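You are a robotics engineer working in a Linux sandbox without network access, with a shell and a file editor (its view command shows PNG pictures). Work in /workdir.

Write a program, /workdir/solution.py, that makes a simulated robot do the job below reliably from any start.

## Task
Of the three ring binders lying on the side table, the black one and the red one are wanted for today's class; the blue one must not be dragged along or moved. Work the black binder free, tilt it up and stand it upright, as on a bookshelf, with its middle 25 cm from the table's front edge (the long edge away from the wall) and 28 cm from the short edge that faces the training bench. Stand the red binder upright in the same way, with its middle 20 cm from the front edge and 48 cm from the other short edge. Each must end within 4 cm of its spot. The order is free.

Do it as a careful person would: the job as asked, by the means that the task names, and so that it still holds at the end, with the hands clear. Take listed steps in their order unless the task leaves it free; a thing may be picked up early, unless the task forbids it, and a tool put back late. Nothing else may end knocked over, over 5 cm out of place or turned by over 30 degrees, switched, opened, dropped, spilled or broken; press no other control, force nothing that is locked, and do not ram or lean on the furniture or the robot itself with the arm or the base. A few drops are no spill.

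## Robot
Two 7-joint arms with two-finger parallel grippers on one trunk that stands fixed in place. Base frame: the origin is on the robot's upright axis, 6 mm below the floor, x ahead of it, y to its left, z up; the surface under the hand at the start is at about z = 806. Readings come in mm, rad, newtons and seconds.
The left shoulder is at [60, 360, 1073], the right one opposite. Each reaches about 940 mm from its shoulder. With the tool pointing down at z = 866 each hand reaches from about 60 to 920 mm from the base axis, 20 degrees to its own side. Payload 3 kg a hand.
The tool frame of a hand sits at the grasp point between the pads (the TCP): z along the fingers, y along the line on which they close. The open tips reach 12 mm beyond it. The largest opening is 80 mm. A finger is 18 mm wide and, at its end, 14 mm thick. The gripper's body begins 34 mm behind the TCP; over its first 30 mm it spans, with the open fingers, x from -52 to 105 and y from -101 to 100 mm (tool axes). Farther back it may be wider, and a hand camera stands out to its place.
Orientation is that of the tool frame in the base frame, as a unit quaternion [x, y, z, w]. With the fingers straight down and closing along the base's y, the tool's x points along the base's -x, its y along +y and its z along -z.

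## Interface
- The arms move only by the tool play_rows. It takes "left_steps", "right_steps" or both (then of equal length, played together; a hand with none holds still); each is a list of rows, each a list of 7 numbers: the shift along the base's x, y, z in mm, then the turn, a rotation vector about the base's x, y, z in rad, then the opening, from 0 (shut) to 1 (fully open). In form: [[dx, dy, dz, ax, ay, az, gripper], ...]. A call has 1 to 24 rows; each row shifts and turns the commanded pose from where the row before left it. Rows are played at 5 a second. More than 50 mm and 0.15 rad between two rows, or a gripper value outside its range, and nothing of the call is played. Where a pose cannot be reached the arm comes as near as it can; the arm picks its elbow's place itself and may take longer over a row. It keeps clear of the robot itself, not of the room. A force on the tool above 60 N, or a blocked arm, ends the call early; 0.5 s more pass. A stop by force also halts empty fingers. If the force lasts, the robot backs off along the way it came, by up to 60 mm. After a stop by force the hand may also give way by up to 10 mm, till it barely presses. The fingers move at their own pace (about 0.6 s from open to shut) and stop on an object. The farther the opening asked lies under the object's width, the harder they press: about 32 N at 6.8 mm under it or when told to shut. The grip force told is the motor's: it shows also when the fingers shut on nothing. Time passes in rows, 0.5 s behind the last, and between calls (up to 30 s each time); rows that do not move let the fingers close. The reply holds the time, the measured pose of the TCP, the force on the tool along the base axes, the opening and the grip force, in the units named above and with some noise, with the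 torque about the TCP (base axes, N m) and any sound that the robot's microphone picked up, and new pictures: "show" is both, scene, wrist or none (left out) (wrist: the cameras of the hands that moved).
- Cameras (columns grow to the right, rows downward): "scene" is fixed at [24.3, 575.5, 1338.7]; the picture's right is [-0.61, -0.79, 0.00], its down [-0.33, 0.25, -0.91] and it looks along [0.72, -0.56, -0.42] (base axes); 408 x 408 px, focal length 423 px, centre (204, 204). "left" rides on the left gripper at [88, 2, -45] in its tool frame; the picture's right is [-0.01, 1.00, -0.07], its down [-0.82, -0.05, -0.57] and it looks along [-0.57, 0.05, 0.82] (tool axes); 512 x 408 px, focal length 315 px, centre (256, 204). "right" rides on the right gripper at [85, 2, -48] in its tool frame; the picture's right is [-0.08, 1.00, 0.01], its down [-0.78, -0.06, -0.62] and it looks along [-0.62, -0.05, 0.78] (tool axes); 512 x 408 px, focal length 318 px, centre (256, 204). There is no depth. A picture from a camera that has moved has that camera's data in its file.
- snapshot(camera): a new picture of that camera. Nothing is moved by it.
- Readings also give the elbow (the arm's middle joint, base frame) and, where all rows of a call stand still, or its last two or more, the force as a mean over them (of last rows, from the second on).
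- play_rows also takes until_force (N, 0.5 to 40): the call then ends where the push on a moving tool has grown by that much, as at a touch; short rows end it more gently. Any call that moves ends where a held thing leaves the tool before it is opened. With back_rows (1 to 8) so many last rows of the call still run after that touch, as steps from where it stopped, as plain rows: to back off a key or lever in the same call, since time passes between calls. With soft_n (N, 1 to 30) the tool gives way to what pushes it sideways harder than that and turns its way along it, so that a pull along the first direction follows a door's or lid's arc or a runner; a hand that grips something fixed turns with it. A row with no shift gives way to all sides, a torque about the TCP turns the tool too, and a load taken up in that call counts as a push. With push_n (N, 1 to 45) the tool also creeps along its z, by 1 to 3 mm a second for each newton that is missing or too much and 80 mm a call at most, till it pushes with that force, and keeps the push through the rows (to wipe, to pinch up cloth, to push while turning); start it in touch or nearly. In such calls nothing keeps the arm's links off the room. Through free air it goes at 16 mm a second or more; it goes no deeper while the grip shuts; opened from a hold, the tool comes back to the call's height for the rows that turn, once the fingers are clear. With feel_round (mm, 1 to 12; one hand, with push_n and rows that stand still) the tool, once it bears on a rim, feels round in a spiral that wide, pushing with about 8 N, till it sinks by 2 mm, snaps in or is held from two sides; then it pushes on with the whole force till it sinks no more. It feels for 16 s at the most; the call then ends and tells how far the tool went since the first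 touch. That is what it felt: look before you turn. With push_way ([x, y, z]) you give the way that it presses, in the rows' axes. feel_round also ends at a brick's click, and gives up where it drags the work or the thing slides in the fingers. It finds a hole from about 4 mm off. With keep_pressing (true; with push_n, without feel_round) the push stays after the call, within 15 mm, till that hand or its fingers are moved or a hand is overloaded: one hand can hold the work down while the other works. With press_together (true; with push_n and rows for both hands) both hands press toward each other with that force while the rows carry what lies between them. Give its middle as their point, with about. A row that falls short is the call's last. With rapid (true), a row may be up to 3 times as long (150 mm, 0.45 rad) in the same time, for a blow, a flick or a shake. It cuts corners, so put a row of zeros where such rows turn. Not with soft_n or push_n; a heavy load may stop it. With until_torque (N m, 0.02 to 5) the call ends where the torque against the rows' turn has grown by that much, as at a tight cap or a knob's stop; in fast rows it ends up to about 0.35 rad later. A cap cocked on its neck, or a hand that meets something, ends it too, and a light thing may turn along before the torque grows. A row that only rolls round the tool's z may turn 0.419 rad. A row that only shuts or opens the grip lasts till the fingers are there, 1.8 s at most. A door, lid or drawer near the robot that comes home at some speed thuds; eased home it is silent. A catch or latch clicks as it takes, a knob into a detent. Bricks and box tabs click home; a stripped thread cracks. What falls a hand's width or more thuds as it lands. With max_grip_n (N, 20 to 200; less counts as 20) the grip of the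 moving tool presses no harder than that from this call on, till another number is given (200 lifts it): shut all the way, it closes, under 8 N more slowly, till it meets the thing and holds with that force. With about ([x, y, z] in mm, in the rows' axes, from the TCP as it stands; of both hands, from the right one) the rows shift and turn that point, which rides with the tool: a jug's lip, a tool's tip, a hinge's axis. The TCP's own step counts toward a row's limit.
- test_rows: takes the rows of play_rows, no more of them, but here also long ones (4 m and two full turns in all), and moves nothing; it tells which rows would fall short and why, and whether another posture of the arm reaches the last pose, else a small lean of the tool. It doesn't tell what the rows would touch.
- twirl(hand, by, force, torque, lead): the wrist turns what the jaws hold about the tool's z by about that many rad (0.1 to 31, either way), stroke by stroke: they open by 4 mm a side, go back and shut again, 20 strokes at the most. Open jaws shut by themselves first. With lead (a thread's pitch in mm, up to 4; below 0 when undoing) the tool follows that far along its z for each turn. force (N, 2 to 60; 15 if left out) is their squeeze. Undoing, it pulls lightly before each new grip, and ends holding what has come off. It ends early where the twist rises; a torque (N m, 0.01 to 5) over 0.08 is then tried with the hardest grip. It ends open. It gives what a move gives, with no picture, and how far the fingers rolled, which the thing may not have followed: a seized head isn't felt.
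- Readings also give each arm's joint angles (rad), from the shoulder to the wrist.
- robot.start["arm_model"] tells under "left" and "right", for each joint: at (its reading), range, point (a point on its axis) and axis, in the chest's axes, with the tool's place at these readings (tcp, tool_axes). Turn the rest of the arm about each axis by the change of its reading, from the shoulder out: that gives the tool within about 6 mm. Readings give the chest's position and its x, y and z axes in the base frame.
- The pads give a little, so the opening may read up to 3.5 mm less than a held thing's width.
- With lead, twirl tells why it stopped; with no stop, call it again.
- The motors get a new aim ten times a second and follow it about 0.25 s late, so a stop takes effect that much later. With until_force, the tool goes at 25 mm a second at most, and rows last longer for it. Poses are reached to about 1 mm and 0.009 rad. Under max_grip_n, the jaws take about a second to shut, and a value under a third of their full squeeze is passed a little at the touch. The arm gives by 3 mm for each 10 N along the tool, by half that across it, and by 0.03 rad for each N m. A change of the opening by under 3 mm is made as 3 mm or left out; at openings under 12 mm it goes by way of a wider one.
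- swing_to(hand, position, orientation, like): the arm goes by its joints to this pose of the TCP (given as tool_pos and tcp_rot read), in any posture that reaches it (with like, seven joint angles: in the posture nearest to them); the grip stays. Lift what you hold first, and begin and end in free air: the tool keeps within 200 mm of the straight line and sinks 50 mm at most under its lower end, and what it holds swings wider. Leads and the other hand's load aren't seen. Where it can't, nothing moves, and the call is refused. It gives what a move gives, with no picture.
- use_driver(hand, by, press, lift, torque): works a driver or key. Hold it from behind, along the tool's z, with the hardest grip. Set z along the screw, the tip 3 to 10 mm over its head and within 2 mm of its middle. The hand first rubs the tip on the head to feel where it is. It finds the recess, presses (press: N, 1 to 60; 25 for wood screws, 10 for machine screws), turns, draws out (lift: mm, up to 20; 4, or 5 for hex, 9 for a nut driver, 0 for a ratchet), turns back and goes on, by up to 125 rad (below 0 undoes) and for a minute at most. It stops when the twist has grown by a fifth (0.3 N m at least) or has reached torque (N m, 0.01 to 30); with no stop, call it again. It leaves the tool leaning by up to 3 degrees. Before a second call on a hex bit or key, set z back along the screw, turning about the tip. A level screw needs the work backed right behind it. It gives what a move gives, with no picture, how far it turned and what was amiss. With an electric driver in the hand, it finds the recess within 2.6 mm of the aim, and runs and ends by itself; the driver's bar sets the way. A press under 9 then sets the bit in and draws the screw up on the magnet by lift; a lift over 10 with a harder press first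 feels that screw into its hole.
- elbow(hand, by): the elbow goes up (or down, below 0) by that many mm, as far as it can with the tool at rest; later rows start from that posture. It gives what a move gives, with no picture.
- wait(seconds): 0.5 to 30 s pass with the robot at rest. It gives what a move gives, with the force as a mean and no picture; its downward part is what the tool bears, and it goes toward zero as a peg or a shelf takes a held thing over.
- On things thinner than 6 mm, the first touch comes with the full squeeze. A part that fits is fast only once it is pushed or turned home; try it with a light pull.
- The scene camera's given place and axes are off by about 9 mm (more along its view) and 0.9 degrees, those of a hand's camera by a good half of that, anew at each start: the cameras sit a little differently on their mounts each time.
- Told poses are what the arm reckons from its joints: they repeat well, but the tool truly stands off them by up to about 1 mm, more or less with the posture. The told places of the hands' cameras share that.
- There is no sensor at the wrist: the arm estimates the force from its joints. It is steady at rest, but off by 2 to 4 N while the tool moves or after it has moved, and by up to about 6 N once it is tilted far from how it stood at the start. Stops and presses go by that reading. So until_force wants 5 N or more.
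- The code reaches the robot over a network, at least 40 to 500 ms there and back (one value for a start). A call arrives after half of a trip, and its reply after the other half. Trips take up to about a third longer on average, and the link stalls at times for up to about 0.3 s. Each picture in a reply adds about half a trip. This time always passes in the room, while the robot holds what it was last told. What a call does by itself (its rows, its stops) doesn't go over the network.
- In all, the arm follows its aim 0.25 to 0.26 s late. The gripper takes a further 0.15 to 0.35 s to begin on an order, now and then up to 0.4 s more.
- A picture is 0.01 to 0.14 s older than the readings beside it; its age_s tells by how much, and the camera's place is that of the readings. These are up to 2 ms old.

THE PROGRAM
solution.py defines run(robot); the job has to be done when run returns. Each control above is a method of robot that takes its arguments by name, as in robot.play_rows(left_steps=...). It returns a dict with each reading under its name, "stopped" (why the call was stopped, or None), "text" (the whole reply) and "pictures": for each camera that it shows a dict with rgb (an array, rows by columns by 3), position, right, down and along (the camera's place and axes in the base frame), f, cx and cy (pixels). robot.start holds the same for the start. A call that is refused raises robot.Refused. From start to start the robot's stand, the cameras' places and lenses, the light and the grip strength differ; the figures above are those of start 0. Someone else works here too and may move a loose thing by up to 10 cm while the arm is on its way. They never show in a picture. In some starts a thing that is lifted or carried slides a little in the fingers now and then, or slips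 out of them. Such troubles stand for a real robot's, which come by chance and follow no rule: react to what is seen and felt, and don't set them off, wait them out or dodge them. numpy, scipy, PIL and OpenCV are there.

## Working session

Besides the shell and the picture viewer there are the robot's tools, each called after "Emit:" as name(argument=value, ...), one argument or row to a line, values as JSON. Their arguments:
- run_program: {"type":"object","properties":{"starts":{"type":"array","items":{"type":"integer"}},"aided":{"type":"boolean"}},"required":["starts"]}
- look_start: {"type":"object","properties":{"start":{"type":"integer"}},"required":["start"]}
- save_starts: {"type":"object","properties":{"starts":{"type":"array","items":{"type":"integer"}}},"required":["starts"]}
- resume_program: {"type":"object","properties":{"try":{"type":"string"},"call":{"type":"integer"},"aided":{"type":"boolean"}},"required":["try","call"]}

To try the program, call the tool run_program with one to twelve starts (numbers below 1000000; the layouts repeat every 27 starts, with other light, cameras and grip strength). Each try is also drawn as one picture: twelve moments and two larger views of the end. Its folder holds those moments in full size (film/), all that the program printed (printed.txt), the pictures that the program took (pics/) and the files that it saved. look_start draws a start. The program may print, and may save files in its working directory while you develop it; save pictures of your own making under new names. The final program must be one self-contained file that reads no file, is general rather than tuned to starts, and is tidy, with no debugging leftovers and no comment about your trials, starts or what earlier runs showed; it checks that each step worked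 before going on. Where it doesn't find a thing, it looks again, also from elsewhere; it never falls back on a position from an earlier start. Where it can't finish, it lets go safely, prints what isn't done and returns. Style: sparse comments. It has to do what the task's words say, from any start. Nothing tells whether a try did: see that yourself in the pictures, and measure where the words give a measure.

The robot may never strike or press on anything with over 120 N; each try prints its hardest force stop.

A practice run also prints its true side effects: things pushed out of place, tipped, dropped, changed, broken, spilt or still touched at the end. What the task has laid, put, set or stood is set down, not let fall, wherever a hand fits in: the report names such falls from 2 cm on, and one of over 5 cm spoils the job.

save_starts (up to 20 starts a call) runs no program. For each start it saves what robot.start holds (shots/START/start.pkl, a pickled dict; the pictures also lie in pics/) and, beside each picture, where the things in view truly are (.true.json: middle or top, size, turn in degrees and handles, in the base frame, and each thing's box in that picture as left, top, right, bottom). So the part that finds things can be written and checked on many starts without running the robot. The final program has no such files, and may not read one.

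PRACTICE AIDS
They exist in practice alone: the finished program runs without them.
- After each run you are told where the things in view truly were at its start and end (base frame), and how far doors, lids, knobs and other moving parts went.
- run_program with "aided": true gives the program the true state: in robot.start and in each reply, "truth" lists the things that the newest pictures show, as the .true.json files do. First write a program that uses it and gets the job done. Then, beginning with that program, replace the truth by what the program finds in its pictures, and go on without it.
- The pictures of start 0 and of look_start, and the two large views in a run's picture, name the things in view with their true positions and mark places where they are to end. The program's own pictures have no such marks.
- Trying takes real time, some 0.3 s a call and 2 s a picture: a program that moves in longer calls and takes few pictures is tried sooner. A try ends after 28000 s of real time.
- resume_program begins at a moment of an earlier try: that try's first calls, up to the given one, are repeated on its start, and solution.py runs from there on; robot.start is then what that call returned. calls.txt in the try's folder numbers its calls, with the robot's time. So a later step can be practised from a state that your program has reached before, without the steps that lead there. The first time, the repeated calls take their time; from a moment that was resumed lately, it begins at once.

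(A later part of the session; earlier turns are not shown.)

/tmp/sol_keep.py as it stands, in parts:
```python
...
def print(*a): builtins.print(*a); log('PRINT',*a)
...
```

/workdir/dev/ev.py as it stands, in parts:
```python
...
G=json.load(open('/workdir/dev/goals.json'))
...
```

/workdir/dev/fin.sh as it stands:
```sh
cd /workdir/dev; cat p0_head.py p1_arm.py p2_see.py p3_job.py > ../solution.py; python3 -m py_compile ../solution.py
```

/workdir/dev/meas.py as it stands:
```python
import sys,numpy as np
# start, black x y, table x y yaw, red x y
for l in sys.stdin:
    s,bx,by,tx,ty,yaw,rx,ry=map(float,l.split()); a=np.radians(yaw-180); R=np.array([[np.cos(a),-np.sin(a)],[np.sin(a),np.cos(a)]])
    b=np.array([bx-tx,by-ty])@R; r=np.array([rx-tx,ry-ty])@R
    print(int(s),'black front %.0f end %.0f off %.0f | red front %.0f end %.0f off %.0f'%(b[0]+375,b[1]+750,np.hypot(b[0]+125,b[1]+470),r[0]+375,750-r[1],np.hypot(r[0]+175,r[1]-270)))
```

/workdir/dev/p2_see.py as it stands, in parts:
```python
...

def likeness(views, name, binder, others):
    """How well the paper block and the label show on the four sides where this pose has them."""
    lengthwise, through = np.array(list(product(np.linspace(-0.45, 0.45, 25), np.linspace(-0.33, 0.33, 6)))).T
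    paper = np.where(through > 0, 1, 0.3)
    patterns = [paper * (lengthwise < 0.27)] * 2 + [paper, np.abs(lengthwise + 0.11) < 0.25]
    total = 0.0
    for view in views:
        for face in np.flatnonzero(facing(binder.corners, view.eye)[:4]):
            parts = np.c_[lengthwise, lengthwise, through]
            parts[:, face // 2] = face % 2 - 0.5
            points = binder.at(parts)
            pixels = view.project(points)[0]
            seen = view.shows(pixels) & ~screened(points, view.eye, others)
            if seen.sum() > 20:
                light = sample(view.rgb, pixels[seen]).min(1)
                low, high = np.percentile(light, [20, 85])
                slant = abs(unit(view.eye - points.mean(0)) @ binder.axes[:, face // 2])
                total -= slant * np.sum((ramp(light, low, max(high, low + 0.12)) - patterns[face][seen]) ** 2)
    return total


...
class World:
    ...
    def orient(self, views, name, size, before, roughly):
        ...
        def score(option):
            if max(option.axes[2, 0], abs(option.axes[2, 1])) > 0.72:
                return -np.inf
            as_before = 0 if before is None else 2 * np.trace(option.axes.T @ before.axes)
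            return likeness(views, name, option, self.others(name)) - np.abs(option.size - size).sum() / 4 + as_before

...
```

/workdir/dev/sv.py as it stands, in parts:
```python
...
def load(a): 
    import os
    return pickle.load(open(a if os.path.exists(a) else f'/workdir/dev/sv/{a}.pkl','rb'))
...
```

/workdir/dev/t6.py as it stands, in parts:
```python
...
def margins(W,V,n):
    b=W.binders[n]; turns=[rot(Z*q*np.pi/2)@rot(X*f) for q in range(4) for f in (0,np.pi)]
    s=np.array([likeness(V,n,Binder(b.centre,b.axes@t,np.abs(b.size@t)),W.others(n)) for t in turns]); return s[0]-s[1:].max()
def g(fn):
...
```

Emit:
run_program(
  starts=[222,865433,233,210,261,262,263,264,265,266,267,268],
)

```text
start 222: the program ran to its end; ended at 216 s after 103 calls; force stops 0; side effects: none; picture: runs/036_start222/film.png
truly, at the start (base frame, mm): ring binder middle [668.0, 179.0, 907.0], turned 96.0 degrees; ring binder middle [628.0, 226.0, 834.0], turned 96.0 degrees; ring binder middle [663.0, -83.0, 834.0], turned 96.0 degrees
truly, at the end (base frame, mm): ring binder middle [826.0, -259.0, 955.0], turned -84.0 degrees; side table top top [899.0, 246.0, 803.0], turned -174.0 degrees; ring binder middle [694.0, 494.0, 955.0], turned -84.0 degrees; ring binder middle [662.0, -83.0, 834.0], turned 97.0 degrees
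The black binder stands on its spot.
The red binder stands on its spot.

start 865433: the program ran to its end; ended at 178 s after 99 calls; force stops 0; side effects: none; picture: runs/036_start865433/film.png
truly, at the start (base frame, mm): ring binder middle [673.0, 74.0, 910.0], turned 93.0 degrees; side table top top [942.0, 186.0, 803.0], turned -177.0 degrees; ring binder middle [667.0, 185.0, 835.0], turned 93.0 degrees; ring binder middle [681.0, -105.0, 835.0], turned 93.0 degrees
truly, at the end (base frame, mm): ring binder middle [839.0, -294.0, 958.0], turned -87.0 degrees; side table top top [942.0, 186.0, 803.0], turned -177.0 degrees; ring binder middle [755.0, 445.0, 958.0], turned -87.0 degrees; ring binder middle [681.0, -105.0, 835.0], turned 93.0 degrees
The black binder stands on its spot.
The red binder stands on its spot.

start 233: the program ran to its end; ended at 192 s after 101 calls; force stops 0; side effects: none; picture: runs/036_start233/film.png
truly, at the start (base frame, mm): ring binder middle [659.0, -36.0, 907.0], turned 85.0 degrees; side table top top [951.0, 32.0, 793.0], turned 174.0 degrees; ring binder middle [678.0, 69.0, 827.0], turned 84.0 degrees; ring binder middle [684.0, -230.0, 827.0], turned 84.0 degrees
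truly, at the end (base frame, mm): ring binder middle [778.0, -441.0, 958.0], turned -96.0 degrees; side table top top [951.0, 32.0, 793.0], turned 174.0 degrees; ring binder middle [801.0, 313.0, 958.0], turned -96.0 degrees; ring binder middle [683.0, -230.0, 827.0], turned 84.0 degrees
The black binder stands on its spot.
The red binder stands on its spot.

start 210: the program ran to its end; ended at 184 s after 101 calls; force stops 0; side effects: none; picture: runs/036_start210/film.png
truly, at the start (base frame, mm): ring binder middle [620.0, -129.0, 915.0], turned 84.0 degrees; side table top top [915.0, 15.0, 806.0], turned 174.0 degrees; ring binder middle [639.0, 53.0, 839.0], turned 84.0 degrees; ring binder middle [609.0, -233.0, 839.0], turned 84.0 degrees
truly, at the end (base frame, mm): ring binder middle [741.0, -451.0, 965.0], turned -96.0 degrees; side table top top [915.0, 15.0, 806.0], turned 174.0 degrees; ring binder middle [769.0, 290.0, 965.0], turned -97.0 degrees; ring binder middle [609.0, -233.0, 839.0], turned 84.0 degrees
The black binder stands on its spot.
The red binder stands on its spot.

start 261: the program ran to its end; ended at 249 s after 106 calls; force stops 0; side effects: none; picture: runs/036_start261/film.png
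truly, at the start (base frame, mm): ring binder middle [672.0, 3.0, 903.0], turned 84.0 degrees; side table top top [958.0, 19.0, 791.0], turned 174.0 degrees; ring binder middle [683.0, 53.0, 825.0], turned 84.0 degrees; ring binder middle [683.0, -223.0, 825.0], turned 84.0 degrees
truly, at the end (base frame, mm): ring binder middle [779.0, -431.0, 953.0], turned -96.0 degrees; side table top top [958.0, 19.0, 791.0], turned 174.0 degrees; ring binder middle [809.0, 304.0, 953.0], turned -96.0 degrees; ring binder middle [682.0, -223.0, 825.0], turned 84.0 degrees
The black binder stands on its spot.
The red binder stands on its spot.

start 262: the program ran to its end; ended at 188 s after 103 calls; force stops 0; side effects: none; picture: runs/036_start262/film.png
truly, at the start (base frame, mm): ring binder middle [629.0, -26.0, 909.0], turned 93.0 degrees; side table top top [901.0, 168.0, 800.0], turned -178.0 degrees; ring binder middle [622.0, 166.0, 833.0], turned 92.0 degrees; ring binder middle [634.0, -125.0, 833.0], turned 92.0 degrees
truly, at the end (base frame, mm): ring binder middle [793.0, -318.0, 959.0], turned -89.0 degrees; side table top top [901.0, 168.0, 800.0], turned -178.0 degrees; ring binder middle [714.0, 428.0, 959.0], turned -89.0 degrees; ring binder middle [633.0, -125.0, 833.0], turned 92.0 degrees
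The black binder stands on its spot.
The red binder stands on its spot.

start 263: the program ran to its end; ended at 199 s after 104 calls; force stops 0; side effects: none; picture: runs/036_start263/film.png
truly, at the start (base frame, mm): ring binder middle [676.0, 116.0, 909.0], turned 91.0 degrees; ring binder middle [640.0, 164.0, 836.0], turned 91.0 degrees; ring binder middle [646.0, -126.0, 836.0], turned 91.0 degrees
truly, at the end (base frame, mm): ring binder middle [803.0, -324.0, 963.0], turned -90.0 degrees; side table top top [920.0, 158.0, 804.0], turned -179.0 degrees; ring binder middle [743.0, 424.0, 963.0], turned -89.0 degrees; ring binder middle [646.0, -126.0, 836.0], turned 91.0 degrees
The black binder stands on its spot.
The red binder stands on its spot.

start 264: the program ran to its end; ended at 183 s after 101 calls; force stops 0; side effects: none; picture: runs/036_start264/film.png
truly, at the start (base frame, mm): ring binder middle [620.0, -130.0, 915.0], turned 84.0 degrees; side table top top [915.0, 15.0, 806.0], turned 174.0 degrees; ring binder middle [639.0, 53.0, 839.0], turned 84.0 degrees; ring binder middle [609.0, -234.0, 839.0], turned 84.0 degrees
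truly, at the end (base frame, mm): ring binder middle [740.0, -454.0, 965.0], turned -96.0 degrees; side table top top [915.0, 15.0, 806.0], turned 174.0 degrees; ring binder middle [770.0, 297.0, 965.0], turned -96.0 degrees; ring binder middle [609.0, -234.0, 839.0], turned 84.0 degrees
The black binder stands on its spot.
The red binder stands on its spot.

start 265: the program ran to its end; ended at 252 s after 112 calls; force stops 0; side effects: none; picture: runs/036_start265/film.png
truly, at the start (base frame, mm): ring binder middle [673.0, 74.0, 909.0], turned 85.0 degrees; ring binder middle [653.0, 130.0, 833.0], turned 86.0 degrees; ring binder middle [666.0, -170.0, 833.0], turned 86.0 degrees
truly, at the end (base frame, mm): ring binder middle [765.0, -379.0, 966.0], turned -94.0 degrees; side table top top [926.0, 101.0, 801.0], turned 176.0 degrees; ring binder middle [771.0, 382.0, 966.0], turned -95.0 degrees; ring binder middle [666.0, -170.0, 833.0], turned 86.0 degrees
The black binder stands on its spot.
The red binder stands on its spot.

start 266: the program ran to its end; ended at 191 s after 103 calls; force stops 0; side effects: none; picture: runs/036_start266/film.png
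truly, at the start (base frame, mm): ring binder middle [666.0, -10.0, 909.0], turned 92.0 degrees; side table top top [939.0, 183.0, 799.0], turned -178.0 degrees; ring binder middle [660.0, 180.0, 832.0], turned 92.0 degrees; ring binder middle [672.0, -110.0, 832.0], turned 92.0 degrees
truly, at the end (base frame, mm): ring binder middle [831.0, -305.0, 958.0], turned -88.0 degrees; side table top top [939.0, 183.0, 799.0], turned -178.0 degrees; ring binder middle [752.0, 444.0, 958.0], turned -88.0 degrees; ring binder middle [671.0, -110.0, 832.0], turned 92.0 degrees
The black binder stands on its spot.
The red binder stands on its spot.

start 267: the program ran to its end; ended at 188 s after 105 calls; force stops 0; side effects: none; picture: runs/036_start267/film.png
truly, at the start (base frame, mm): ring binder middle [656.0, 18.0, 919.0], turned 86.0 degrees; side table top top [946.0, 98.0, 806.0], turned 176.0 degrees; ring binder middle [672.0, 125.0, 840.0], turned 86.0 degrees; ring binder middle [689.0, -175.0, 840.0], turned 86.0 degrees
truly, at the end (base frame, mm): ring binder middle [789.0, -387.0, 971.0], turned -94.0 degrees; side table top top [946.0, 98.0, 806.0], turned 176.0 degrees; ring binder middle [785.0, 373.0, 971.0], turned -94.0 degrees; ring binder middle [689.0, -175.0, 840.0], turned 86.0 degrees
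The black binder stands on its spot.
The red binder stands on its spot.

start 268: the program ran to its end; ended at 200 s after 110 calls; force stops 0; side effects: none; picture: runs/036_start268/film.png
truly, at the start (base frame, mm): ring binder middle [667.0, 11.0, 906.0], turned 93.0 degrees; side table top top [936.0, 200.0, 797.0], turned -177.0 degrees; ring binder middle [656.0, 195.0, 830.0], turned 93.0 degrees; ring binder middle [673.0, -95.0, 830.0], turned 93.0 degrees
truly, at the end (base frame, mm): ring binder middle [832.0, -288.0, 956.0], turned -88.0 degrees; side table top top [936.0, 200.0, 797.0], turned -177.0 degrees; ring binder middle [745.0, 451.0, 956.0], turned -87.0 degrees; ring binder middle [673.0, -95.0, 830.0], turned 93.0 degrees
The black binder stands on its spot.
The red binder stands on its spot.
```

```bash
cd /workdir/dev && python3 meas.py <<'E'
222 826 -259 899 246 -174 694 494
865433 839 -294 942 186 -177 755 445
233 778 -441 951 32 174 801 313
210 741 -451 915 15 174 769 290
261 779 -431 958 19 174 809 304
262 793 -318 901 168 -178 714 428
263 803 -324 920 158 -179 743 424
264 740 -454 915 15 174 770 297
265 765 -379 926 101 176 771 382
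266 831 -305 939 183 -178 752 444
267 789 -387 946 98 176 785 373
268 832 -288 936 200 -177 745 451
E
python3 ev.py 036; python3 -c "
import json; G=json.load(open('goals.json')); print(G['0'], len(G))"; grep -c LOOK ../runs/036_start*/log.txt
```

```text
222 black front 250 end 255 off 25 | red front 197 end 482 off 4
865433 black front 247 end 276 off 5 | red front 202 end 482 off 2
233 black front 252 end 262 off 19 | red front 196 end 486 off 7
210 black front 251 end 268 off 12 | red front 201 end 492 off 12
261 black front 244 end 284 off 7 | red front 197 end 482 off 4
262 black front 250 end 268 off 12 | red front 197 end 484 off 5
263 black front 250 end 270 off 10 | red front 203 end 481 off 3
264 black front 250 end 265 off 15 | red front 201 end 485 off 5
265 black front 248 end 260 off 20 | red front 201 end 480 off 1
266 black front 250 end 266 off 14 | red front 197 end 483 off 4
267 black front 252 end 255 off 25 | red front 195 end 487 off 8
268 black front 246 end 268 off 13 | red front 197 end 489 off 10
210 12( -2,-12) 12( -3,-12) touch -2.3,-3.2 ag 0.74 hm 0.74 pulls 1 left hand out of reach, approached as far as the arm can: ro
222 25( -4,-25)  5( -4, -3) touch 3.4,3.9 ag 0.77 hm 0.83 pulls 1 left hand out of reach, approached as far as the arm can: ro
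233 17( -3,-17) 10( -8, -6) touch -0.1,0.2 ag 0.73 hm 0.81 pulls 1 left hand out of reach, approached as far as the arm can: ro
261 12(-11,  4)  8( -7, -3) touch -0.6,-1.2 ag 0.73 hm 0.83 pulls 1 left hand out of reach, approached as far as the arm can: ro
262 14( -2,-14)  6( -4, -4) touch -0.8,-1.2 ag 0.68 hm 0.79 pulls 1 left hand out of reach, approached as far as the arm can: ro
263 10( -4, -9)  1( -1,  1) touch 2.1,0.8 ag 0.69 hm 0.82 pulls 1 left hand out of reach, approached as far as the arm can: ro
264 16( -7,-15)  6( -4, -4) touch 2.5,0.3 ag 0.73 hm 0.77 pulls 1 left hand out of reach, approached as far as the arm can: ro right hand out of reach, approached as far as the arm can: r
265 17(-12,-11)  4( -4,  1) touch -1.6,-1.9 ag 0.63 hm 0.76 pulls 1 left hand out of reach, approached as far as the arm can: ro
266 15( -5,-14)  7( -6, -3) touch 3.7,2.2 ag 0.76 hm 0.88 pulls 1 left hand out of reach, approached as far as the arm can: ro right hand out of reach, approached as far as the arm can: r
267 24( -1,-24) 10( -7, -7) touch 4.1,3.5 ag 0.75 hm 0.84 pulls 1 left hand out of reach, approached as far as the arm can: ro right hand out of reach, approached as far as the arm can: r
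268 16( -8,-14) 12( -4,-12) touch 0.6,-0.8 ag 0.68 hm 0.88 pulls 1 left hand out of reach, approached as far as the arm can: ro
865433  7( -5, -5)  2( -1, -2) touch -2.2,-1.2 ag 0.71 hm 0.83 pulls 1 left hand out of reach, approached as far as the arm can: ro
[910.0, 129.0, 806.0, -176.0] 27
../runs/036_start210/log.txt:18
../runs/036_start222/log.txt:18
../runs/036_start233/log.txt:18
../runs/036_start261/log.txt:18
../runs/036_start262/log.txt:18
../runs/036_start263/log.txt:18
../runs/036_start264/log.txt:18
../runs/036_start265/log.txt:18
../runs/036_start266/log.txt:18
../runs/036_start267/log.txt:18
../runs/036_start268/log.txt:18
../runs/036_start865433/log.txt:18
```

View /workdir/runs/036_start222/film.png

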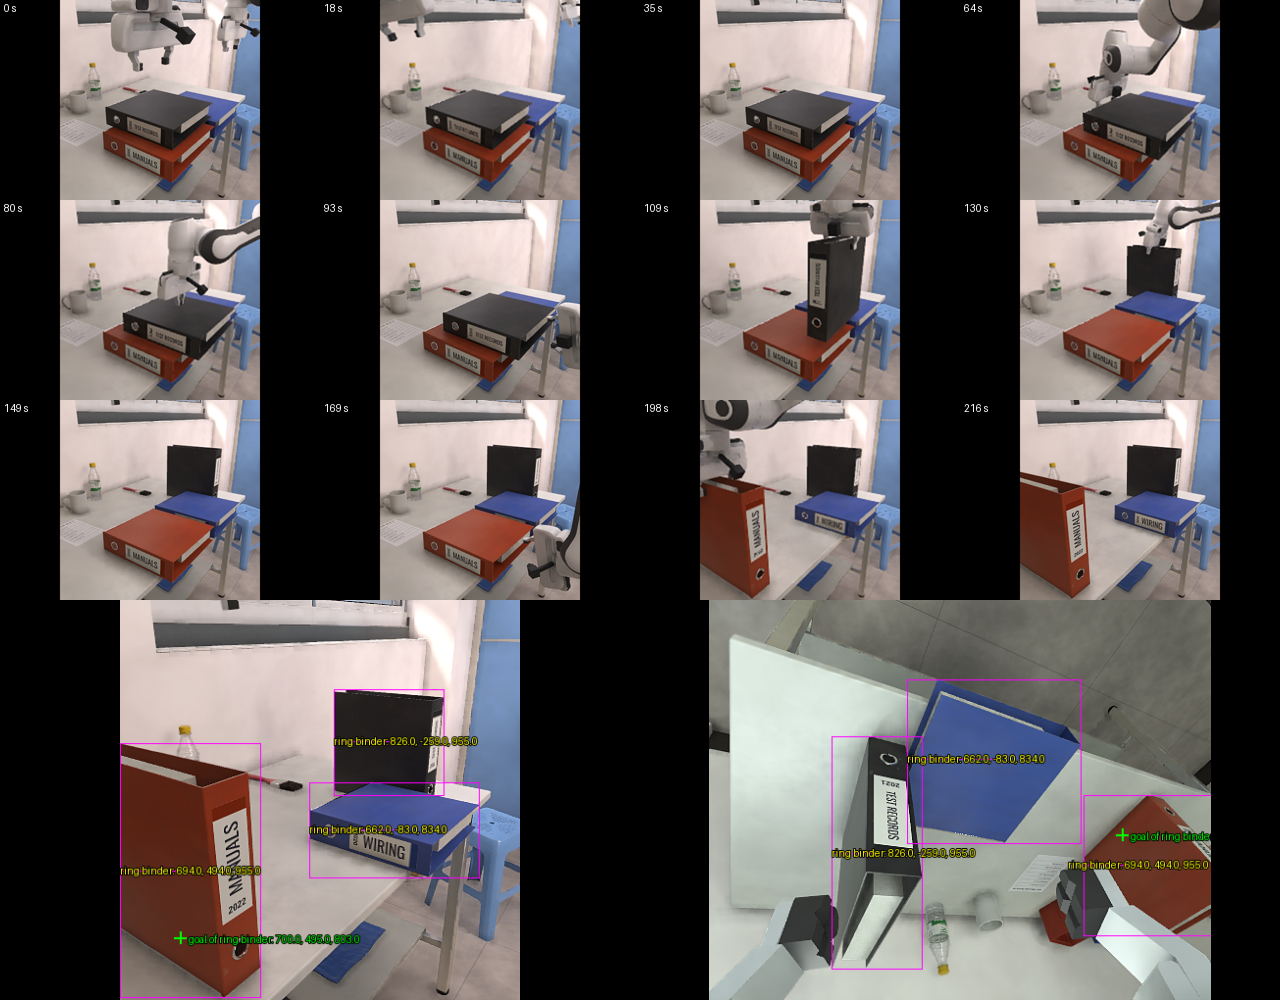

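```bash
cd /workdir/dev && sh fin.sh && cp p2_see.py bak/p2_v34.py && cp ../solution.py bak/final_v2.py && cd .. && wc -l solution.py && awk 'length>120{print FILENAME": "FNR}' solution.py; grep -n "DBG\|open(\|pickle\|truth" solution.py; python3 -m pyflakes solution.py 2>&1 | head; python3 - <<'E'
import ast,re,collections
src=open('/workdir/solution.py').read(); t=ast.parse(src)
names=[n.name for n in ast.walk(t) if isinstance(n,(ast.FunctionDef,ast.ClassDef))]
names+=[x.id for n in t.body if isinstance(n,ast.Assign) for g in n.targets for x in ast.walk(g) if isinstance(x,ast.Name)]
names+=[n.attr for n in ast.walk(t) if isinstance(n,ast.Attribute) and isinstance(n.ctx,ast.Store)]
print([n for n in set(names) if len(re.findall(r'\b'+n+r'\b',src))<2])
for f in ast.walk(t):
    if isinstance(f,ast.FunctionDef):
        st={x.id for x in ast.walk(f) if isinstance(x,ast.Name) and isinstance(x.ctx,ast.Store)}|{a.arg for a in f.args.args}
        ld={x.id for x in ast.walk(f) if isinstance(x,ast.Name) and isinstance(x.ctx,ast.Load)}
        u=st-ld-{'_','self'}
        if u: print(f.name,u)
E
grep -n "#" solution.py
```

```text
1140 solution.py
python3.13: No module named pyflakes
[]
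likeness {'name'}
15:# Per binder: the table's end that it is measured from, mm from the front edge, mm from that end.
16:# The training bench stands beyond the table's right end.
313:        # A load that has slid down drags and leans; going back a little rights it.
372:# Top end, foot, open edge, spine, back cover, front cover; corners anticlockwise from outside.
497:                # Gloss can turn it grey; it still stays darker than the table, and colourless.
504:        # Light bleeds into the dark binders by most of a pixel.
603:    # Table and floor can be equally light, so hue is stressed.
771:# Viewpoints of the left camera: its place, what it looks at, the hand's turn. The right one mirrors them.
786:# Per hand: the side of the binder that its camera is on (1: the spine's), and its lean toward
787:# the binder's open edge, which adds reach once the spine faces the robot.
857:        # How far off its spot each binder may be left; nothing counts before a hand has set it down.
```

Emit:
run_program(
  starts=[269,270,271,272,273,274,275,276,277,278,279,280],
)

```text
start 269: the program ran to its end; ended at 221 s after 109 calls; force stops 0; side effects: none; picture: runs/037_start269/film.png
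truly, at the start (base frame, mm): ring binder middle [659.0, -66.0, 902.0], turned 85.0 degrees; side table top top [951.0, 86.0, 793.0], turned 175.0 degrees; ring binder middle [674.0, 118.0, 825.0], turned 85.0 degrees; ring binder middle [650.0, -170.0, 825.0], turned 85.0 degrees
truly, at the end (base frame, mm): ring binder middle [787.0, -387.0, 952.0], turned -95.0 degrees; side table top top [951.0, 86.0, 793.0], turned 175.0 degrees; ring binder middle [800.0, 365.0, 951.0], turned -95.0 degrees; ring binder middle [650.0, -170.0, 825.0], turned 85.0 degrees
The black binder stands on its spot.
The red binder stands on its spot.

start 270: the program ran to its end; ended at 216 s after 104 calls; force stops 0; side effects: none; picture: runs/037_start270/film.png
truly, at the start (base frame, mm): ring binder middle [635.0, 56.0, 911.0], turned 94.0 degrees; side table top top [910.0, 129.0, 806.0], turned -176.0 degrees; ring binder middle [636.0, 111.0, 837.0], turned 94.0 degrees; ring binder middle [687.0, -159.0, 837.0], turned 94.0 degrees
truly, at the end (base frame, mm): ring binder middle [816.0, -350.0, 965.0], turned -87.0 degrees; side table top top [910.0, 129.0, 806.0], turned -176.0 degrees; ring binder middle [715.0, 382.0, 965.0], turned -87.0 degrees; ring binder middle [686.0, -159.0, 837.0], turned 94.0 degrees
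The black binder stands on its spot.
The red binder stands on its spot.

start 271: the program ran to its end; ended at 205 s after 104 calls; force stops 0; side effects: none; picture: runs/037_start271/film.png
truly, at the start (base frame, mm): ring binder middle [694.0, 70.0, 906.0], turned 89.0 degrees; side table top top [944.0, 108.0, 803.0], turned 179.0 degrees; ring binder middle [669.0, 122.0, 834.0], turned 89.0 degrees; ring binder middle [690.0, -160.0, 834.0], turned 89.0 degrees
truly, at the end (base frame, mm): ring binder middle [810.0, -359.0, 968.0], turned -91.0 degrees; side table top top [944.0, 108.0, 803.0], turned 179.0 degrees; ring binder middle [771.0, 377.0, 968.0], turned -92.0 degrees; ring binder middle [690.0, -160.0, 834.0], turned 89.0 degrees
The black binder stands on its spot.
The red binder stands on its spot.

start 272: the program ran to its end; ended at 203 s after 100 calls; force stops 0; side effects: none; picture: runs/037_start272/film.png
truly, at the start (base frame, mm): ring binder middle [673.0, 73.0, 910.0], turned 93.0 degrees; side table top top [942.0, 186.0, 803.0], turned -177.0 degrees; ring binder middle [667.0, 185.0, 835.0], turned 93.0 degrees; ring binder middle [681.0, -106.0, 835.0], turned 93.0 degrees
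truly, at the end (base frame, mm): ring binder middle [839.0, -296.0, 958.0], turned -87.0 degrees; side table top top [942.0, 186.0, 803.0], turned -177.0 degrees; ring binder middle [753.0, 445.0, 958.0], turned -87.0 degrees; ring binder middle [681.0, -106.0, 835.0], turned 93.0 degrees
The black binder stands on its spot.
The red binder stands on its spot.

start 273: the program ran to its end; ended at 192 s after 103 calls; force stops 0; side effects: none; picture: runs/037_start273/film.png
truly, at the start (base frame, mm): ring binder middle [628.0, 114.0, 900.0], turned 94.0 degrees; side table top top [905.0, 231.0, 794.0], turned -176.0 degrees; ring binder middle [630.0, 222.0, 826.0], turned 94.0 degrees; ring binder middle [676.0, -57.0, 826.0], turned 94.0 degrees
truly, at the end (base frame, mm): ring binder middle [811.0, -246.0, 959.0], turned -86.0 degrees; side table top top [905.0, 231.0, 794.0], turned -176.0 degrees; ring binder middle [709.0, 482.0, 959.0], turned -86.0 degrees; ring binder middle [676.0, -57.0, 826.0], turned 94.0 degrees
The black binder stands on its spot.
The red binder stands on its spot.

start 274: the program ran to its end; ended at 181 s after 102 calls; force stops 0; side effects: none; picture: runs/037_start274/film.png
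truly, at the start (base frame, mm): ring binder middle [658.0, -129.0, 908.0], turned 85.0 degrees; side table top top [952.0, 19.0, 798.0], turned 175.0 degrees; ring binder middle [675.0, 53.0, 831.0], turned 85.0 degrees; ring binder middle [649.0, -234.0, 831.0], turned 85.0 degrees
truly, at the end (base frame, mm): ring binder middle [783.0, -445.0, 957.0], turned -95.0 degrees; side table top top [952.0, 19.0, 798.0], turned 175.0 degrees; ring binder middle [798.0, 300.0, 957.0], turned -96.0 degrees; ring binder middle [648.0, -233.0, 831.0], turned 85.0 degrees
The black binder stands on its spot.
The red binder stands on its spot.

start 275: the program ran to its end; ended at 204 s after 102 calls; force stops 0; side effects: none; picture: runs/037_start275/film.png
truly, at the start (base frame, mm): ring binder middle [693.0, -15.0, 902.0], turned 86.0 degrees; side table top top [979.0, 77.0, 793.0], turned 178.0 degrees; ring binder middle [705.0, 96.0, 825.0], turned 88.0 degrees; ring binder middle [721.0, -187.0, 825.0], turned 88.0 degrees
truly, at the end (base frame, mm): ring binder middle [836.0, -392.0, 958.0], turned -92.0 degrees; side table top top [979.0, 77.0, 793.0], turned 178.0 degrees; ring binder middle [807.0, 348.0, 958.0], turned -92.0 degrees; ring binder middle [721.0, -187.0, 826.0], turned 88.0 degrees
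The black binder stands on its spot.
The red binder stands on its spot.

start 276: the program ran to its end; ended at 194 s after 103 calls; force stops 0; side effects: none; picture: runs/037_start276/film.png
truly, at the start (base frame, mm): ring binder middle [668.0, 180.0, 907.0], turned 96.0 degrees; ring binder middle [628.0, 227.0, 834.0], turned 96.0 degrees; ring binder middle [663.0, -83.0, 834.0], turned 96.0 degrees
truly, at the end (base frame, mm): ring binder middle [830.0, -257.0, 955.0], turned -84.0 degrees; side table top top [899.0, 246.0, 803.0], turned -174.0 degrees; ring binder middle [695.0, 492.0, 955.0], turned -83.0 degrees; ring binder middle [663.0, -83.0, 834.0], turned 96.0 degrees
The black binder stands on its spot.
The red binder stands on its spot.

start 277: the program ran to its end; ended at 216 s after 101 calls; force stops 0; side effects: none; picture: runs/037_start277/film.png
truly, at the start (base frame, mm): ring binder middle [657.0, 12.0, 904.0], turned 97.0 degrees; side table top top [913.0, 218.0, 795.0], turned -173.0 degrees; ring binder middle [634.0, 197.0, 828.0], turned 97.0 degrees; ring binder middle [669.0, -91.0, 828.0], turned 97.0 degrees
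truly, at the end (base frame, mm): ring binder middle [845.0, -272.0, 954.0], turned -83.0 degrees; side table top top [913.0, 218.0, 795.0], turned -173.0 degrees; ring binder middle [710.0, 466.0, 954.0], turned -84.0 degrees; ring binder middle [667.0, -91.0, 828.0], turned 97.0 degrees
The black binder stands on its spot.
The red binder stands on its spot.

start 278: the program ran to its end; ended at 204 s after 102 calls; force stops 0; side effects: none; picture: runs/037_start278/film.png
truly, at the start (base frame, mm): ring binder middle [670.0, 89.0, 894.0], turned 90.0 degrees; side table top top [951.0, 141.0, 791.0], turned -180.0 degrees; ring binder middle [675.0, 140.0, 822.0], turned 90.0 degrees; ring binder middle [716.0, -149.0, 822.0], turned 90.0 degrees
truly, at the end (base frame, mm): ring binder middle [826.0, -343.0, 953.0], turned -90.0 degrees; side table top top [951.0, 141.0, 791.0], turned -180.0 degrees; ring binder middle [774.0, 408.0, 953.0], turned -90.0 degrees; ring binder middle [716.0, -149.0, 822.0], turned 90.0 degrees
The black binder stands on its spot.
The red binder stands on its spot.

start 279: the program ran to its end; ended at 208 s after 107 calls; force stops 0; side effects: none; picture: runs/037_start279/film.png
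truly, at the start (base frame, mm): ring binder middle [646.0, 15.0, 915.0], turned 84.0 degrees; side table top top [932.0, 33.0, 802.0], turned 174.0 degrees; ring binder middle [656.0, 65.0, 836.0], turned 84.0 degrees; ring binder middle [665.0, -228.0, 836.0], turned 84.0 degrees
truly, at the end (base frame, mm): ring binder middle [751.0, -431.0, 964.0], turned -96.0 degrees; side table top top [932.0, 33.0, 802.0], turned 174.0 degrees; ring binder middle [784.0, 319.0, 964.0], turned -96.0 degrees; ring binder middle [665.0, -228.0, 836.0], turned 84.0 degrees
The black binder stands on its spot.
The red binder stands on its spot.

start 280: the program ran to its end; ended at 218 s after 102 calls; force stops 0; side effects: none; picture: runs/037_start280/film.png
truly, at the start (base frame, mm): ring binder middle [683.0, 28.0, 898.0], turned 85.0 degrees; ring binder middle [697.0, 84.0, 826.0], turned 85.0 degrees; ring binder middle [706.0, -216.0, 826.0], turned 85.0 degrees
truly, at the end (base frame, mm): ring binder middle [798.0, -424.0, 959.0], turned -95.0 degrees; side table top top [971.0, 49.0, 795.0], turned 175.0 degrees; ring binder middle [819.0, 332.0, 959.0], turned -95.0 degrees; ring binder middle [706.0, -216.0, 826.0], turned 85.0 degrees
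The black binder stands on its spot.
The red binder stands on its spot.
```

```bash
cd /workdir/dev && python3 meas.py <<'E'
269 787 -387 951 86 175 800 365
270 816 -350 910 129 -176 715 382
271 810 -359 944 108 179 771 377
272 839 -296 942 186 -177 753 445
273 811 -246 905 231 -176 709 482
274 783 -445 952 19 175 798 300
275 836 -392 979 77 178 807 348
276 830 -257 899 246 -174 695 492
277 845 -272 913 218 -173 710 466
278 826 -343 951 141 -180 774 408
279 751 -431 932 33 174 784 319
280 798 -424 971 49 175 819 332
E
sed -i 's/def likeness(views, name, binder, others)/def likeness(views, binder, others)/; s/likeness(views, name, option/likeness(views, option/' p2_see.py; sed -i 's/likeness(V,n,/likeness(V,/' t6.py; cat shove.py force.py
```

```text
269 black front 253 end 265 off 16 | red front 200 end 485 off 5
270 black front 248 end 279 off 3 | red front 198 end 484 off 4
271 black front 249 end 281 off 1 | red front 197 end 484 off 5
272 black front 247 end 274 off 7 | red front 200 end 481 off 1
273 black front 248 end 281 off 2 | red front 197 end 486 off 7
274 black front 247 end 273 off 8 | red front 197 end 483 off 5
275 black front 248 end 276 off 4 | red front 194 end 485 off 8
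276 black front 254 end 257 off 23 | red front 198 end 484 off 5
277 black front 248 end 272 off 8 | red front 204 end 479 off 4
278 black front 250 end 266 off 14 | red front 198 end 483 off 4
279 black front 243 end 270 off 12 | red front 198 end 481 off 2
280 black front 244 end 264 off 17 | red front 199 end 481 off 2


# dev only: stand-in for a thing moved by someone else (the belief is put off instead of the thing)
_rng=[None]; _left={'black':1,'red':1}
def _shove(m):
    o=getattr(Job,m)
    def w(s,name,*a):
        if _rng[0] is None: _rng[0]=np.random.default_rng(int(s.world.table.front*1000))
        r=_rng[0]
        if _left[name] and (m=='approach' or r.random()<0.4):
            _left[name]-=1
            ang=r.uniform(0,6.28); d=r.uniform(25,100)*np.array([np.cos(ang),np.sin(ang),0])
            s.world.binders[name]=s.world.binders[name].moved(d); print('SHOVE',m,name,d.round())
        return o(s,name,*a)
    setattr(Job,m,w)
for _m in ('work_free','stand','approach'): _shove(_m)


# dev only: exercises the fall-back paths
_n={'survey':0,'loc':0}
_st=search_table
def search_table(views):
    _n['survey']+=1; t=_st(views); print('TABLE',t and np.round([t.yaw*57.3,t.front,t.right,t.left],1))
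    return t if _n['survey']>1 else None
_lo=Job.look_over
def look_over(s):
    W=s.world; tr,lc=W.track,W.locate
    W.track=lambda v,n: len(v)>6 and tr(v,n); W.locate=lambda v,n: len(v)>6 and lc(v,n)
    _lo(s); del W.track,W.locate
Job.look_over=look_over
_hp=Job.hook_pose
Job.hook_pose=lambda s,name: None if int(s.world.table.front*100)%2 else _hp(s,name)
```

```bash
cd /workdir/dev && cat p0_head.py p1_arm.py p2_see.py p3_job.py spy.py shove.py > ../solution.py && python3 -m py_compile ../solution.py
```

```text
(no output)
```

Emit:
run_program(
  starts=[281,282,283,284,285,286,287,288],
)

```text
start 281: the program ran to its end; ended at 223 s after 123 calls; force stops 0; side effects: none; picture: runs/038_start281/film.png
truly, at the start (base frame, mm): ring binder middle [631.0, -15.0, 905.0], turned 93.0 degrees; side table top top [900.0, 173.0, 796.0], turned -177.0 degrees; ring binder middle [621.0, 171.0, 828.0], turned 93.0 degrees; ring binder middle [636.0, -120.0, 828.0], turned 93.0 degrees
truly, at the end (base frame, mm): ring binder middle [799.0, -314.0, 954.0], turned -88.0 degrees; side table top top [900.0, 173.0, 796.0], turned -177.0 degrees; ring binder middle [712.0, 426.0, 954.0], turned -87.0 degrees; ring binder middle [636.0, -120.0, 828.0], turned 93.0 degrees
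SHOVE approach black [-28.  13.   0.]
Looking again: the black binder has moved.
SHOVE approach red [49. 82.  0.]
Looking again: the red binder has moved.
The black binder stands on its spot.
The red binder stands on its spot.

start 282: the program ran to its end; ended at 252 s after 126 calls; force stops 0; side effects: none; picture: runs/038_start282/film.png
truly, at the start (base frame, mm): ring binder middle [649.0, -21.0, 912.0], turned 92.0 degrees; side table top top [922.0, 163.0, 802.0], turned -178.0 degrees; ring binder middle [643.0, 163.0, 835.0], turned 92.0 degrees; ring binder middle [653.0, -125.0, 835.0], turned 92.0 degrees
truly, at the end (base frame, mm): ring binder middle [809.0, -319.0, 961.0], turned -89.0 degrees; side table top top [922.0, 163.0, 802.0], turned -178.0 degrees; ring binder middle [739.0, 407.0, 961.0], turned -89.0 degrees; ring binder middle [653.0, -125.0, 835.0], turned 92.0 degrees
SHOVE stand black [-18. -19.   0.]
Looking again: the black binder has moved.
SHOVE approach red [ 21. -94.   0.]
Looking again: the red binder has moved.
The black binder stands on its spot.
The red binder stands on its spot.

start 283: the program ran to its end; ended at 242 s after 122 calls; force stops 0; side effects: none; picture: runs/038_start283/film.png
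truly, at the start (base frame, mm): ring binder middle [619.0, -129.0, 919.0], turned 84.0 degrees; side table top top [914.0, 14.0, 809.0], turned 174.0 degrees; ring binder middle [638.0, 53.0, 842.0], turned 84.0 degrees; ring binder middle [607.0, -233.0, 842.0], turned 84.0 degrees
truly, at the end (base frame, mm): ring binder middle [737.0, -449.0, 968.0], turned -97.0 degrees; side table top top [914.0, 14.0, 809.0], turned 174.0 degrees; ring binder middle [768.0, 298.0, 968.0], turned -97.0 degrees; ring binder middle [607.0, -233.0, 842.0], turned 84.0 degrees
SHOVE approach black [ 7. 28.  0.]
Looking again: the black binder has moved.
SHOVE approach red [ 28. -49.   0.]
Looking again: the red binder has moved.
The black binder stands on its spot.
The red binder stands on its spot.

start 284: the program ran to its end; ended at 223 s after 122 calls; force stops 0; side effects: none; picture: runs/038_start284/film.png
truly, at the start (base frame, mm): ring binder middle [637.0, 26.0, 914.0], turned 86.0 degrees; side table top top [928.0, 104.0, 807.0], turned 176.0 degrees; ring binder middle [654.0, 134.0, 839.0], turned 86.0 degrees; ring binder middle [659.0, -148.0, 839.0], turned 86.0 degrees
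truly, at the end (base frame, mm): ring binder middle [767.0, -358.0, 972.0], turned -94.0 degrees; side table top top [928.0, 104.0, 807.0], turned 176.0 degrees; ring binder middle [768.0, 381.0, 972.0], turned -94.0 degrees; ring binder middle [659.0, -148.0, 839.0], turned 86.0 degrees
SHOVE stand black [ 50. -61.   0.]
Looking again: the black binder has moved.
SHOVE approach red [-50.  40.   0.]
Looking again: the red binder has moved.
The black binder stands on its spot.
The red binder stands on its spot.

start 285: the program ran to its end; ended at 225 s after 120 calls; force stops 0; side effects: none; picture: runs/038_start285/film.png
truly, at the start (base frame, mm): ring binder middle [645.0, -9.0, 919.0], turned 93.0 degrees; side table top top [916.0, 178.0, 810.0], turned -177.0 degrees; ring binder middle [637.0, 175.0, 843.0], turned 93.0 degrees; ring binder middle [651.0, -114.0, 843.0], turned 93.0 degrees
truly, at the end (base frame, mm): ring binder middle [816.0, -305.0, 969.0], turned -87.0 degrees; side table top top [916.0, 178.0, 810.0], turned -177.0 degrees; ring binder middle [738.0, 439.0, 969.0], turned -88.0 degrees; ring binder middle [650.0, -114.0, 843.0], turned 93.0 degrees
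SHOVE work_free black [ 13. -60.   0.]
Looking again: the black binder has moved.
SHOVE stand red [ 7. 32.  0.]
Looking again: the red binder has moved.
The black binder stands on its spot.
The red binder stands on its spot.

start 286: the program ran to its end; ended at 237 s after 122 calls; force stops 0; side effects: none; picture: runs/038_start286/film.png
truly, at the start (base frame, mm): ring binder middle [668.0, 82.0, 904.0], turned 86.0 degrees; ring binder middle [676.0, 130.0, 832.0], turned 86.0 degrees; ring binder middle [697.0, -160.0, 832.0], turned 86.0 degrees
truly, at the end (base frame, mm): ring binder middle [797.0, -363.0, 961.0], turned -93.0 degrees; side table top top [951.0, 111.0, 800.0], turned 176.0 degrees; ring binder middle [793.0, 390.0, 961.0], turned -93.0 degrees; ring binder middle [697.0, -160.0, 832.0], turned 86.0 degrees
SHOVE work_free black [-27.  -8.   0.]
Looking again: the black binder has moved.
SHOVE approach red [26. 82.  0.]
Looking again: the red binder has moved.
The black binder stands on its spot.
The red binder stands on its spot.

start 287: the program ran to its end; ended at 222 s after 123 calls; force stops 0; side effects: none; picture: runs/038_start287/film.png
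truly, at the start (base frame, mm): ring binder middle [658.0, -37.0, 907.0], turned 84.0 degrees; side table top top [951.0, 32.0, 793.0], turned 174.0 degrees; ring binder middle [678.0, 71.0, 827.0], turned 84.0 degrees; ring binder middle [684.0, -230.0, 827.0], turned 84.0 degrees
truly, at the end (base frame, mm): ring binder middle [780.0, -440.0, 958.0], turned -95.0 degrees; side table top top [951.0, 32.0, 793.0], turned 174.0 degrees; ring binder middle [804.0, 316.0, 958.0], turned -96.0 degrees; ring binder middle [684.0, -230.0, 827.0], turned 84.0 degrees
SHOVE work_free black [44. 36.  0.]
Looking again: the black binder has moved.
SHOVE stand red [-27. -71.   0.]
Looking again: the red binder has moved.
The black binder stands on its spot.
The red binder stands on its spot.

start 288: the program ran to its end; ended at 229 s after 121 calls; force stops 0; side effects: none; picture: runs/038_start288/film.png
truly, at the start (base frame, mm): ring binder middle [673.0, 3.0, 903.0], turned 84.0 degrees; side table top top [958.0, 19.0, 791.0], turned 174.0 degrees; ring binder middle [683.0, 51.0, 825.0], turned 84.0 degrees; ring binder middle [682.0, -223.0, 825.0], turned 84.0 degrees
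truly, at the end (base frame, mm): ring binder middle [777.0, -434.0, 953.0], turned -96.0 degrees; side table top top [958.0, 19.0, 791.0], turned 174.0 degrees; ring binder middle [811.0, 303.0, 953.0], turned -98.0 degrees; ring binder middle [682.0, -223.0, 825.0], turned 84.0 degrees
SHOVE work_free black [-21.  88.   0.]
Looking again: the black binder has moved.
SHOVE stand red [-12. -44.   0.]
Looking again: the red binder has moved.
The black binder stands on its spot.
The red binder stands on its spot.
```

```bash
cd /workdir/dev && python3 ev.py 038 | cut -c1-90; grep -n "stand/\|carry\|release\|^SEE.*red" ../runs/038_start282/log.txt | tail -32 | cut -c1-190
```

```text
281 12( -5,-11)  9( -4, -9) touch -0.9,-0.5,-2.0,-2.7 ag 0.79 hm 0.78 pulls 1 SHOVE approa
282 11( -7, -9) 20( -0,-20) touch 1.2,2.8,0.7,0.6 ag 0.71 hm 0.87 pulls 1 SHOVE stand blac
283 11( -7, -9)  6( -4, -4) touch -0.4,-0.3,-1.1,-1.2 ag 0.68 hm 0.83 pulls 1 SHOVE approa
284  7( -6, -3)  9( -7, -7) touch -1.4,-0.3,-0.9,-1.3 ag 0.74 hm 0.77 pulls 1 SHOVE stand 
285  9( -6, -7)  9(  9,  0) touch 2.4,3.6,2.5 ag 0.62 hm 0.83 pulls 2 SHOVE work_free blac
286 15(  6,-14)  4( -3, -2) touch -4.3,-4.0,-3.9 ag 0.60 hm 0.63 pulls 2 SHOVE work_free b
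287 19(  3,-18)  4( -3, -3) touch -2.8,-5.4,-3.1 ag 0.63 hm 0.82 pulls 2 SHOVE work_free b
288 14(-13,  4)  7( -5, -4) touch -0.6,-3.5,-1.7 ag 0.64 hm 0.81 pulls 2 SHOVE work_free b
111:   188.4 l stand/touch/touch [651.6, 161.1, 908.9] f [-0.4, 1.1, 0.1] w 0.0 15.0 q [ 0.21  0.43  0.12  1.93 -0.07  0.79  0.36] 
114:   194.7 l stand/approach [561.5, 161.6, 1106.7] f [0.9, -0.5, -0.5] w 80.1 0.1 q [ 0.22 -0.05  0.15  2.04  0.01  1.15  0.37] 
115:   198.4 l stand/approach/swing [447.5, 149.8, 1017.5] f [-0.5, 2.2, -1.1] w 80.1 0.1 q [ 0.33 -0.39  0.18  2.75 -2.01  0.38  0.8 ] 
116:LOOK 19 stand/approach/confirm ('scene', 'right') 198.4 []
117:SEE has_moved red False 0.88 -> 0.88 [642.  162.1 837.3] [2.1 0.1 2. ] []
118:   201.8 l stand/approach [436.8, 155.3, 846.3] f [0.3, 2.0, 1.4] w 80.1 0.0 q [ 0.46  0.26  0.28  2.81 -2.44  1.3   1.45] 
119:LOOK 20 stand/approach/confirm ('scene', 'right') 201.8 []
120:SEE has_moved red False 0.88 -> 0.88 [642.  162.1 837.3] [2.1 0.1 2. ] []
121:   208.1 l stand/take [505.4, 157.7, 840.3] f [-1.2, 1.3, 0.6] w 80.1 0.0 q [ 0.47  0.49  0.17  2.65 -2.57  1.61  1.46] 
122:   210.0 l stand/take/grip [504.6, 157.7, 838.5] f [0.6, 2.6, -2.3] w 72.4 23.2 q [ 0.47  0.5   0.17  2.65 -2.57  1.62  1.46] 
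123:LOOK 21 stand/take/confirm ('scene', 'right') 210.0 []
124:SEE has_moved red False 0.87 -> 0.87 [642.  162.1 837.3] [2.1 0.1 2. ] []
126:   218.7 l stand/carry [699.5, 239.1, 1119.5] f [-0.9, 0.3, -17.5] w 73.3 23.1 q [ 0.38  0.27 -0.24  1.61  0.14  1.22 -0.78] 
127:   220.7 l stand/carry [708.9, 290.3, 1120.2] f [-1.5, 1.2, -19.0] w 73.3 22.6 q [ 0.39  0.26 -0.33  1.64  0.11  1.17 -0.2 ] 
128:   223.2 l stand/carry [718.9, 339.2, 1121.4] f [0.0, -0.3, -18.5] w 73.3 23.1 q [ 0.36  0.28 -0.37  1.61  0.1   1.18  0.02] 
129:   225.0 l stand/carry [730.1, 388.4, 1120.6] f [-0.7, -0.3, -18.8] w 73.3 23.1 q [ 0.29  0.32 -0.39  1.57  0.13  1.18 -0.08] 
130:   226.8 l stand/carry [738.8, 426.4, 1119.8] f [-0.6, 1.1, -17.5] w 73.3 23.2 q [ 0.22  0.37 -0.4   1.49  0.16  1.24 -0.16] 
131:   227.8 l stand/carry [738.5, 427.5, 1120.6] f [0.2, -0.2, -19.2] w 73.3 22.5 q [ 0.23  0.36 -0.4   1.5   0.16  1.22 -0.16] 
132:   230.0 l stand/feel [738.3, 428.1, 1111.2] f [-0.3, 0.9, -13.9] w 73.3 22.9 q [ 0.22  0.37 -0.39  1.51  0.16  1.2  -0.16] stopped in row 7 (left hand): the force on the tool changed by
133:   231.0 l stand/release/settle [738.9, 427.5, 1111.4] f [-0.4, 1.3, -12.1] w 73.3 22.7 q [ 0.23  0.37 -0.39  1.51  0.16  1.2  -0.16] 
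134:   232.0 l stand/release/settle [738.9, 427.9, 1111.4] f [2.1, 0.5, -7.2] w 73.3 23.2 q [ 0.22  0.37 -0.39  1.51  0.16  1.2  -0.16] 
135:   233.0 l stand/release/settle [738.7, 427.3, 1111.4] f [4.0, 0.0, -4.3] w 73.3 22.9 q [ 0.23  0.37 -0.39  1.51  0.16  1.2  -0.16] 
136:   234.0 l stand/release/settle [738.7, 427.5, 1111.4] f [3.3, -0.4, -0.2] w 73.3 23.2 q [ 0.23  0.37 -0.39  1.51  0.16  1.2  -0.16] 
137:   235.0 l stand/release/settle [738.7, 427.6, 1111.4] f [3.1, -0.7, 2.9] w 73.3 23.5 q [ 0.22  0.37 -0.39  1.51  0.16  1.2  -0.16] 
138:   235.9 l stand/release/settle [738.7, 427.6, 1111.4] f [2.8, -0.8, 6.0] w 73.3 22.9 q [ 0.22  0.37 -0.39  1.51  0.16  1.2  -0.16] 
139:   236.9 l stand/release/settle [738.7, 427.6, 1111.4] f [2.6, -0.8, 6.0] w 73.3 23.1 q [ 0.22  0.37 -0.39  1.52  0.16  1.2  -0.16] 
140:   239.8 l stand/release/grip [739.0, 427.6, 1113.2] f [1.0, -1.4, 3.4] w 80.1 0.0 q [ 0.22  0.37 -0.39  1.5   0.17  1.21 -0.16] 
141:   242.8 l stand/release [733.2, 427.1, 1169.4] f [-1.1, 0.9, -0.3] w 80.1 0.0 q [ 0.22  0.34 -0.39  1.41  0.14  1.32 -0.15] 
142:   245.0 l stand/release/grip [733.2, 427.2, 1169.6] f [-1.0, 0.9, -0.3] w 0.0 18.0 q [ 0.22  0.34 -0.39  1.41  0.14  1.32 -0.15] 
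143:   246.9 l stand/release/grip [733.2, 427.3, 1169.6] f [-1.1, 0.9, -0.4] w 80.1 0.1 q [ 0.22  0.34 -0.39  1.41  0.14  1.32 -0.15] 
150:SEE track red False 0.06 -> 0.06 [738.6 424.7 960.9] [-70.7  68.4  70.7] []
151:SEE locate red True 0.06 -> 0.71 [742.9 406.8 962.7] [-70.6  69.2  69.9] []
```

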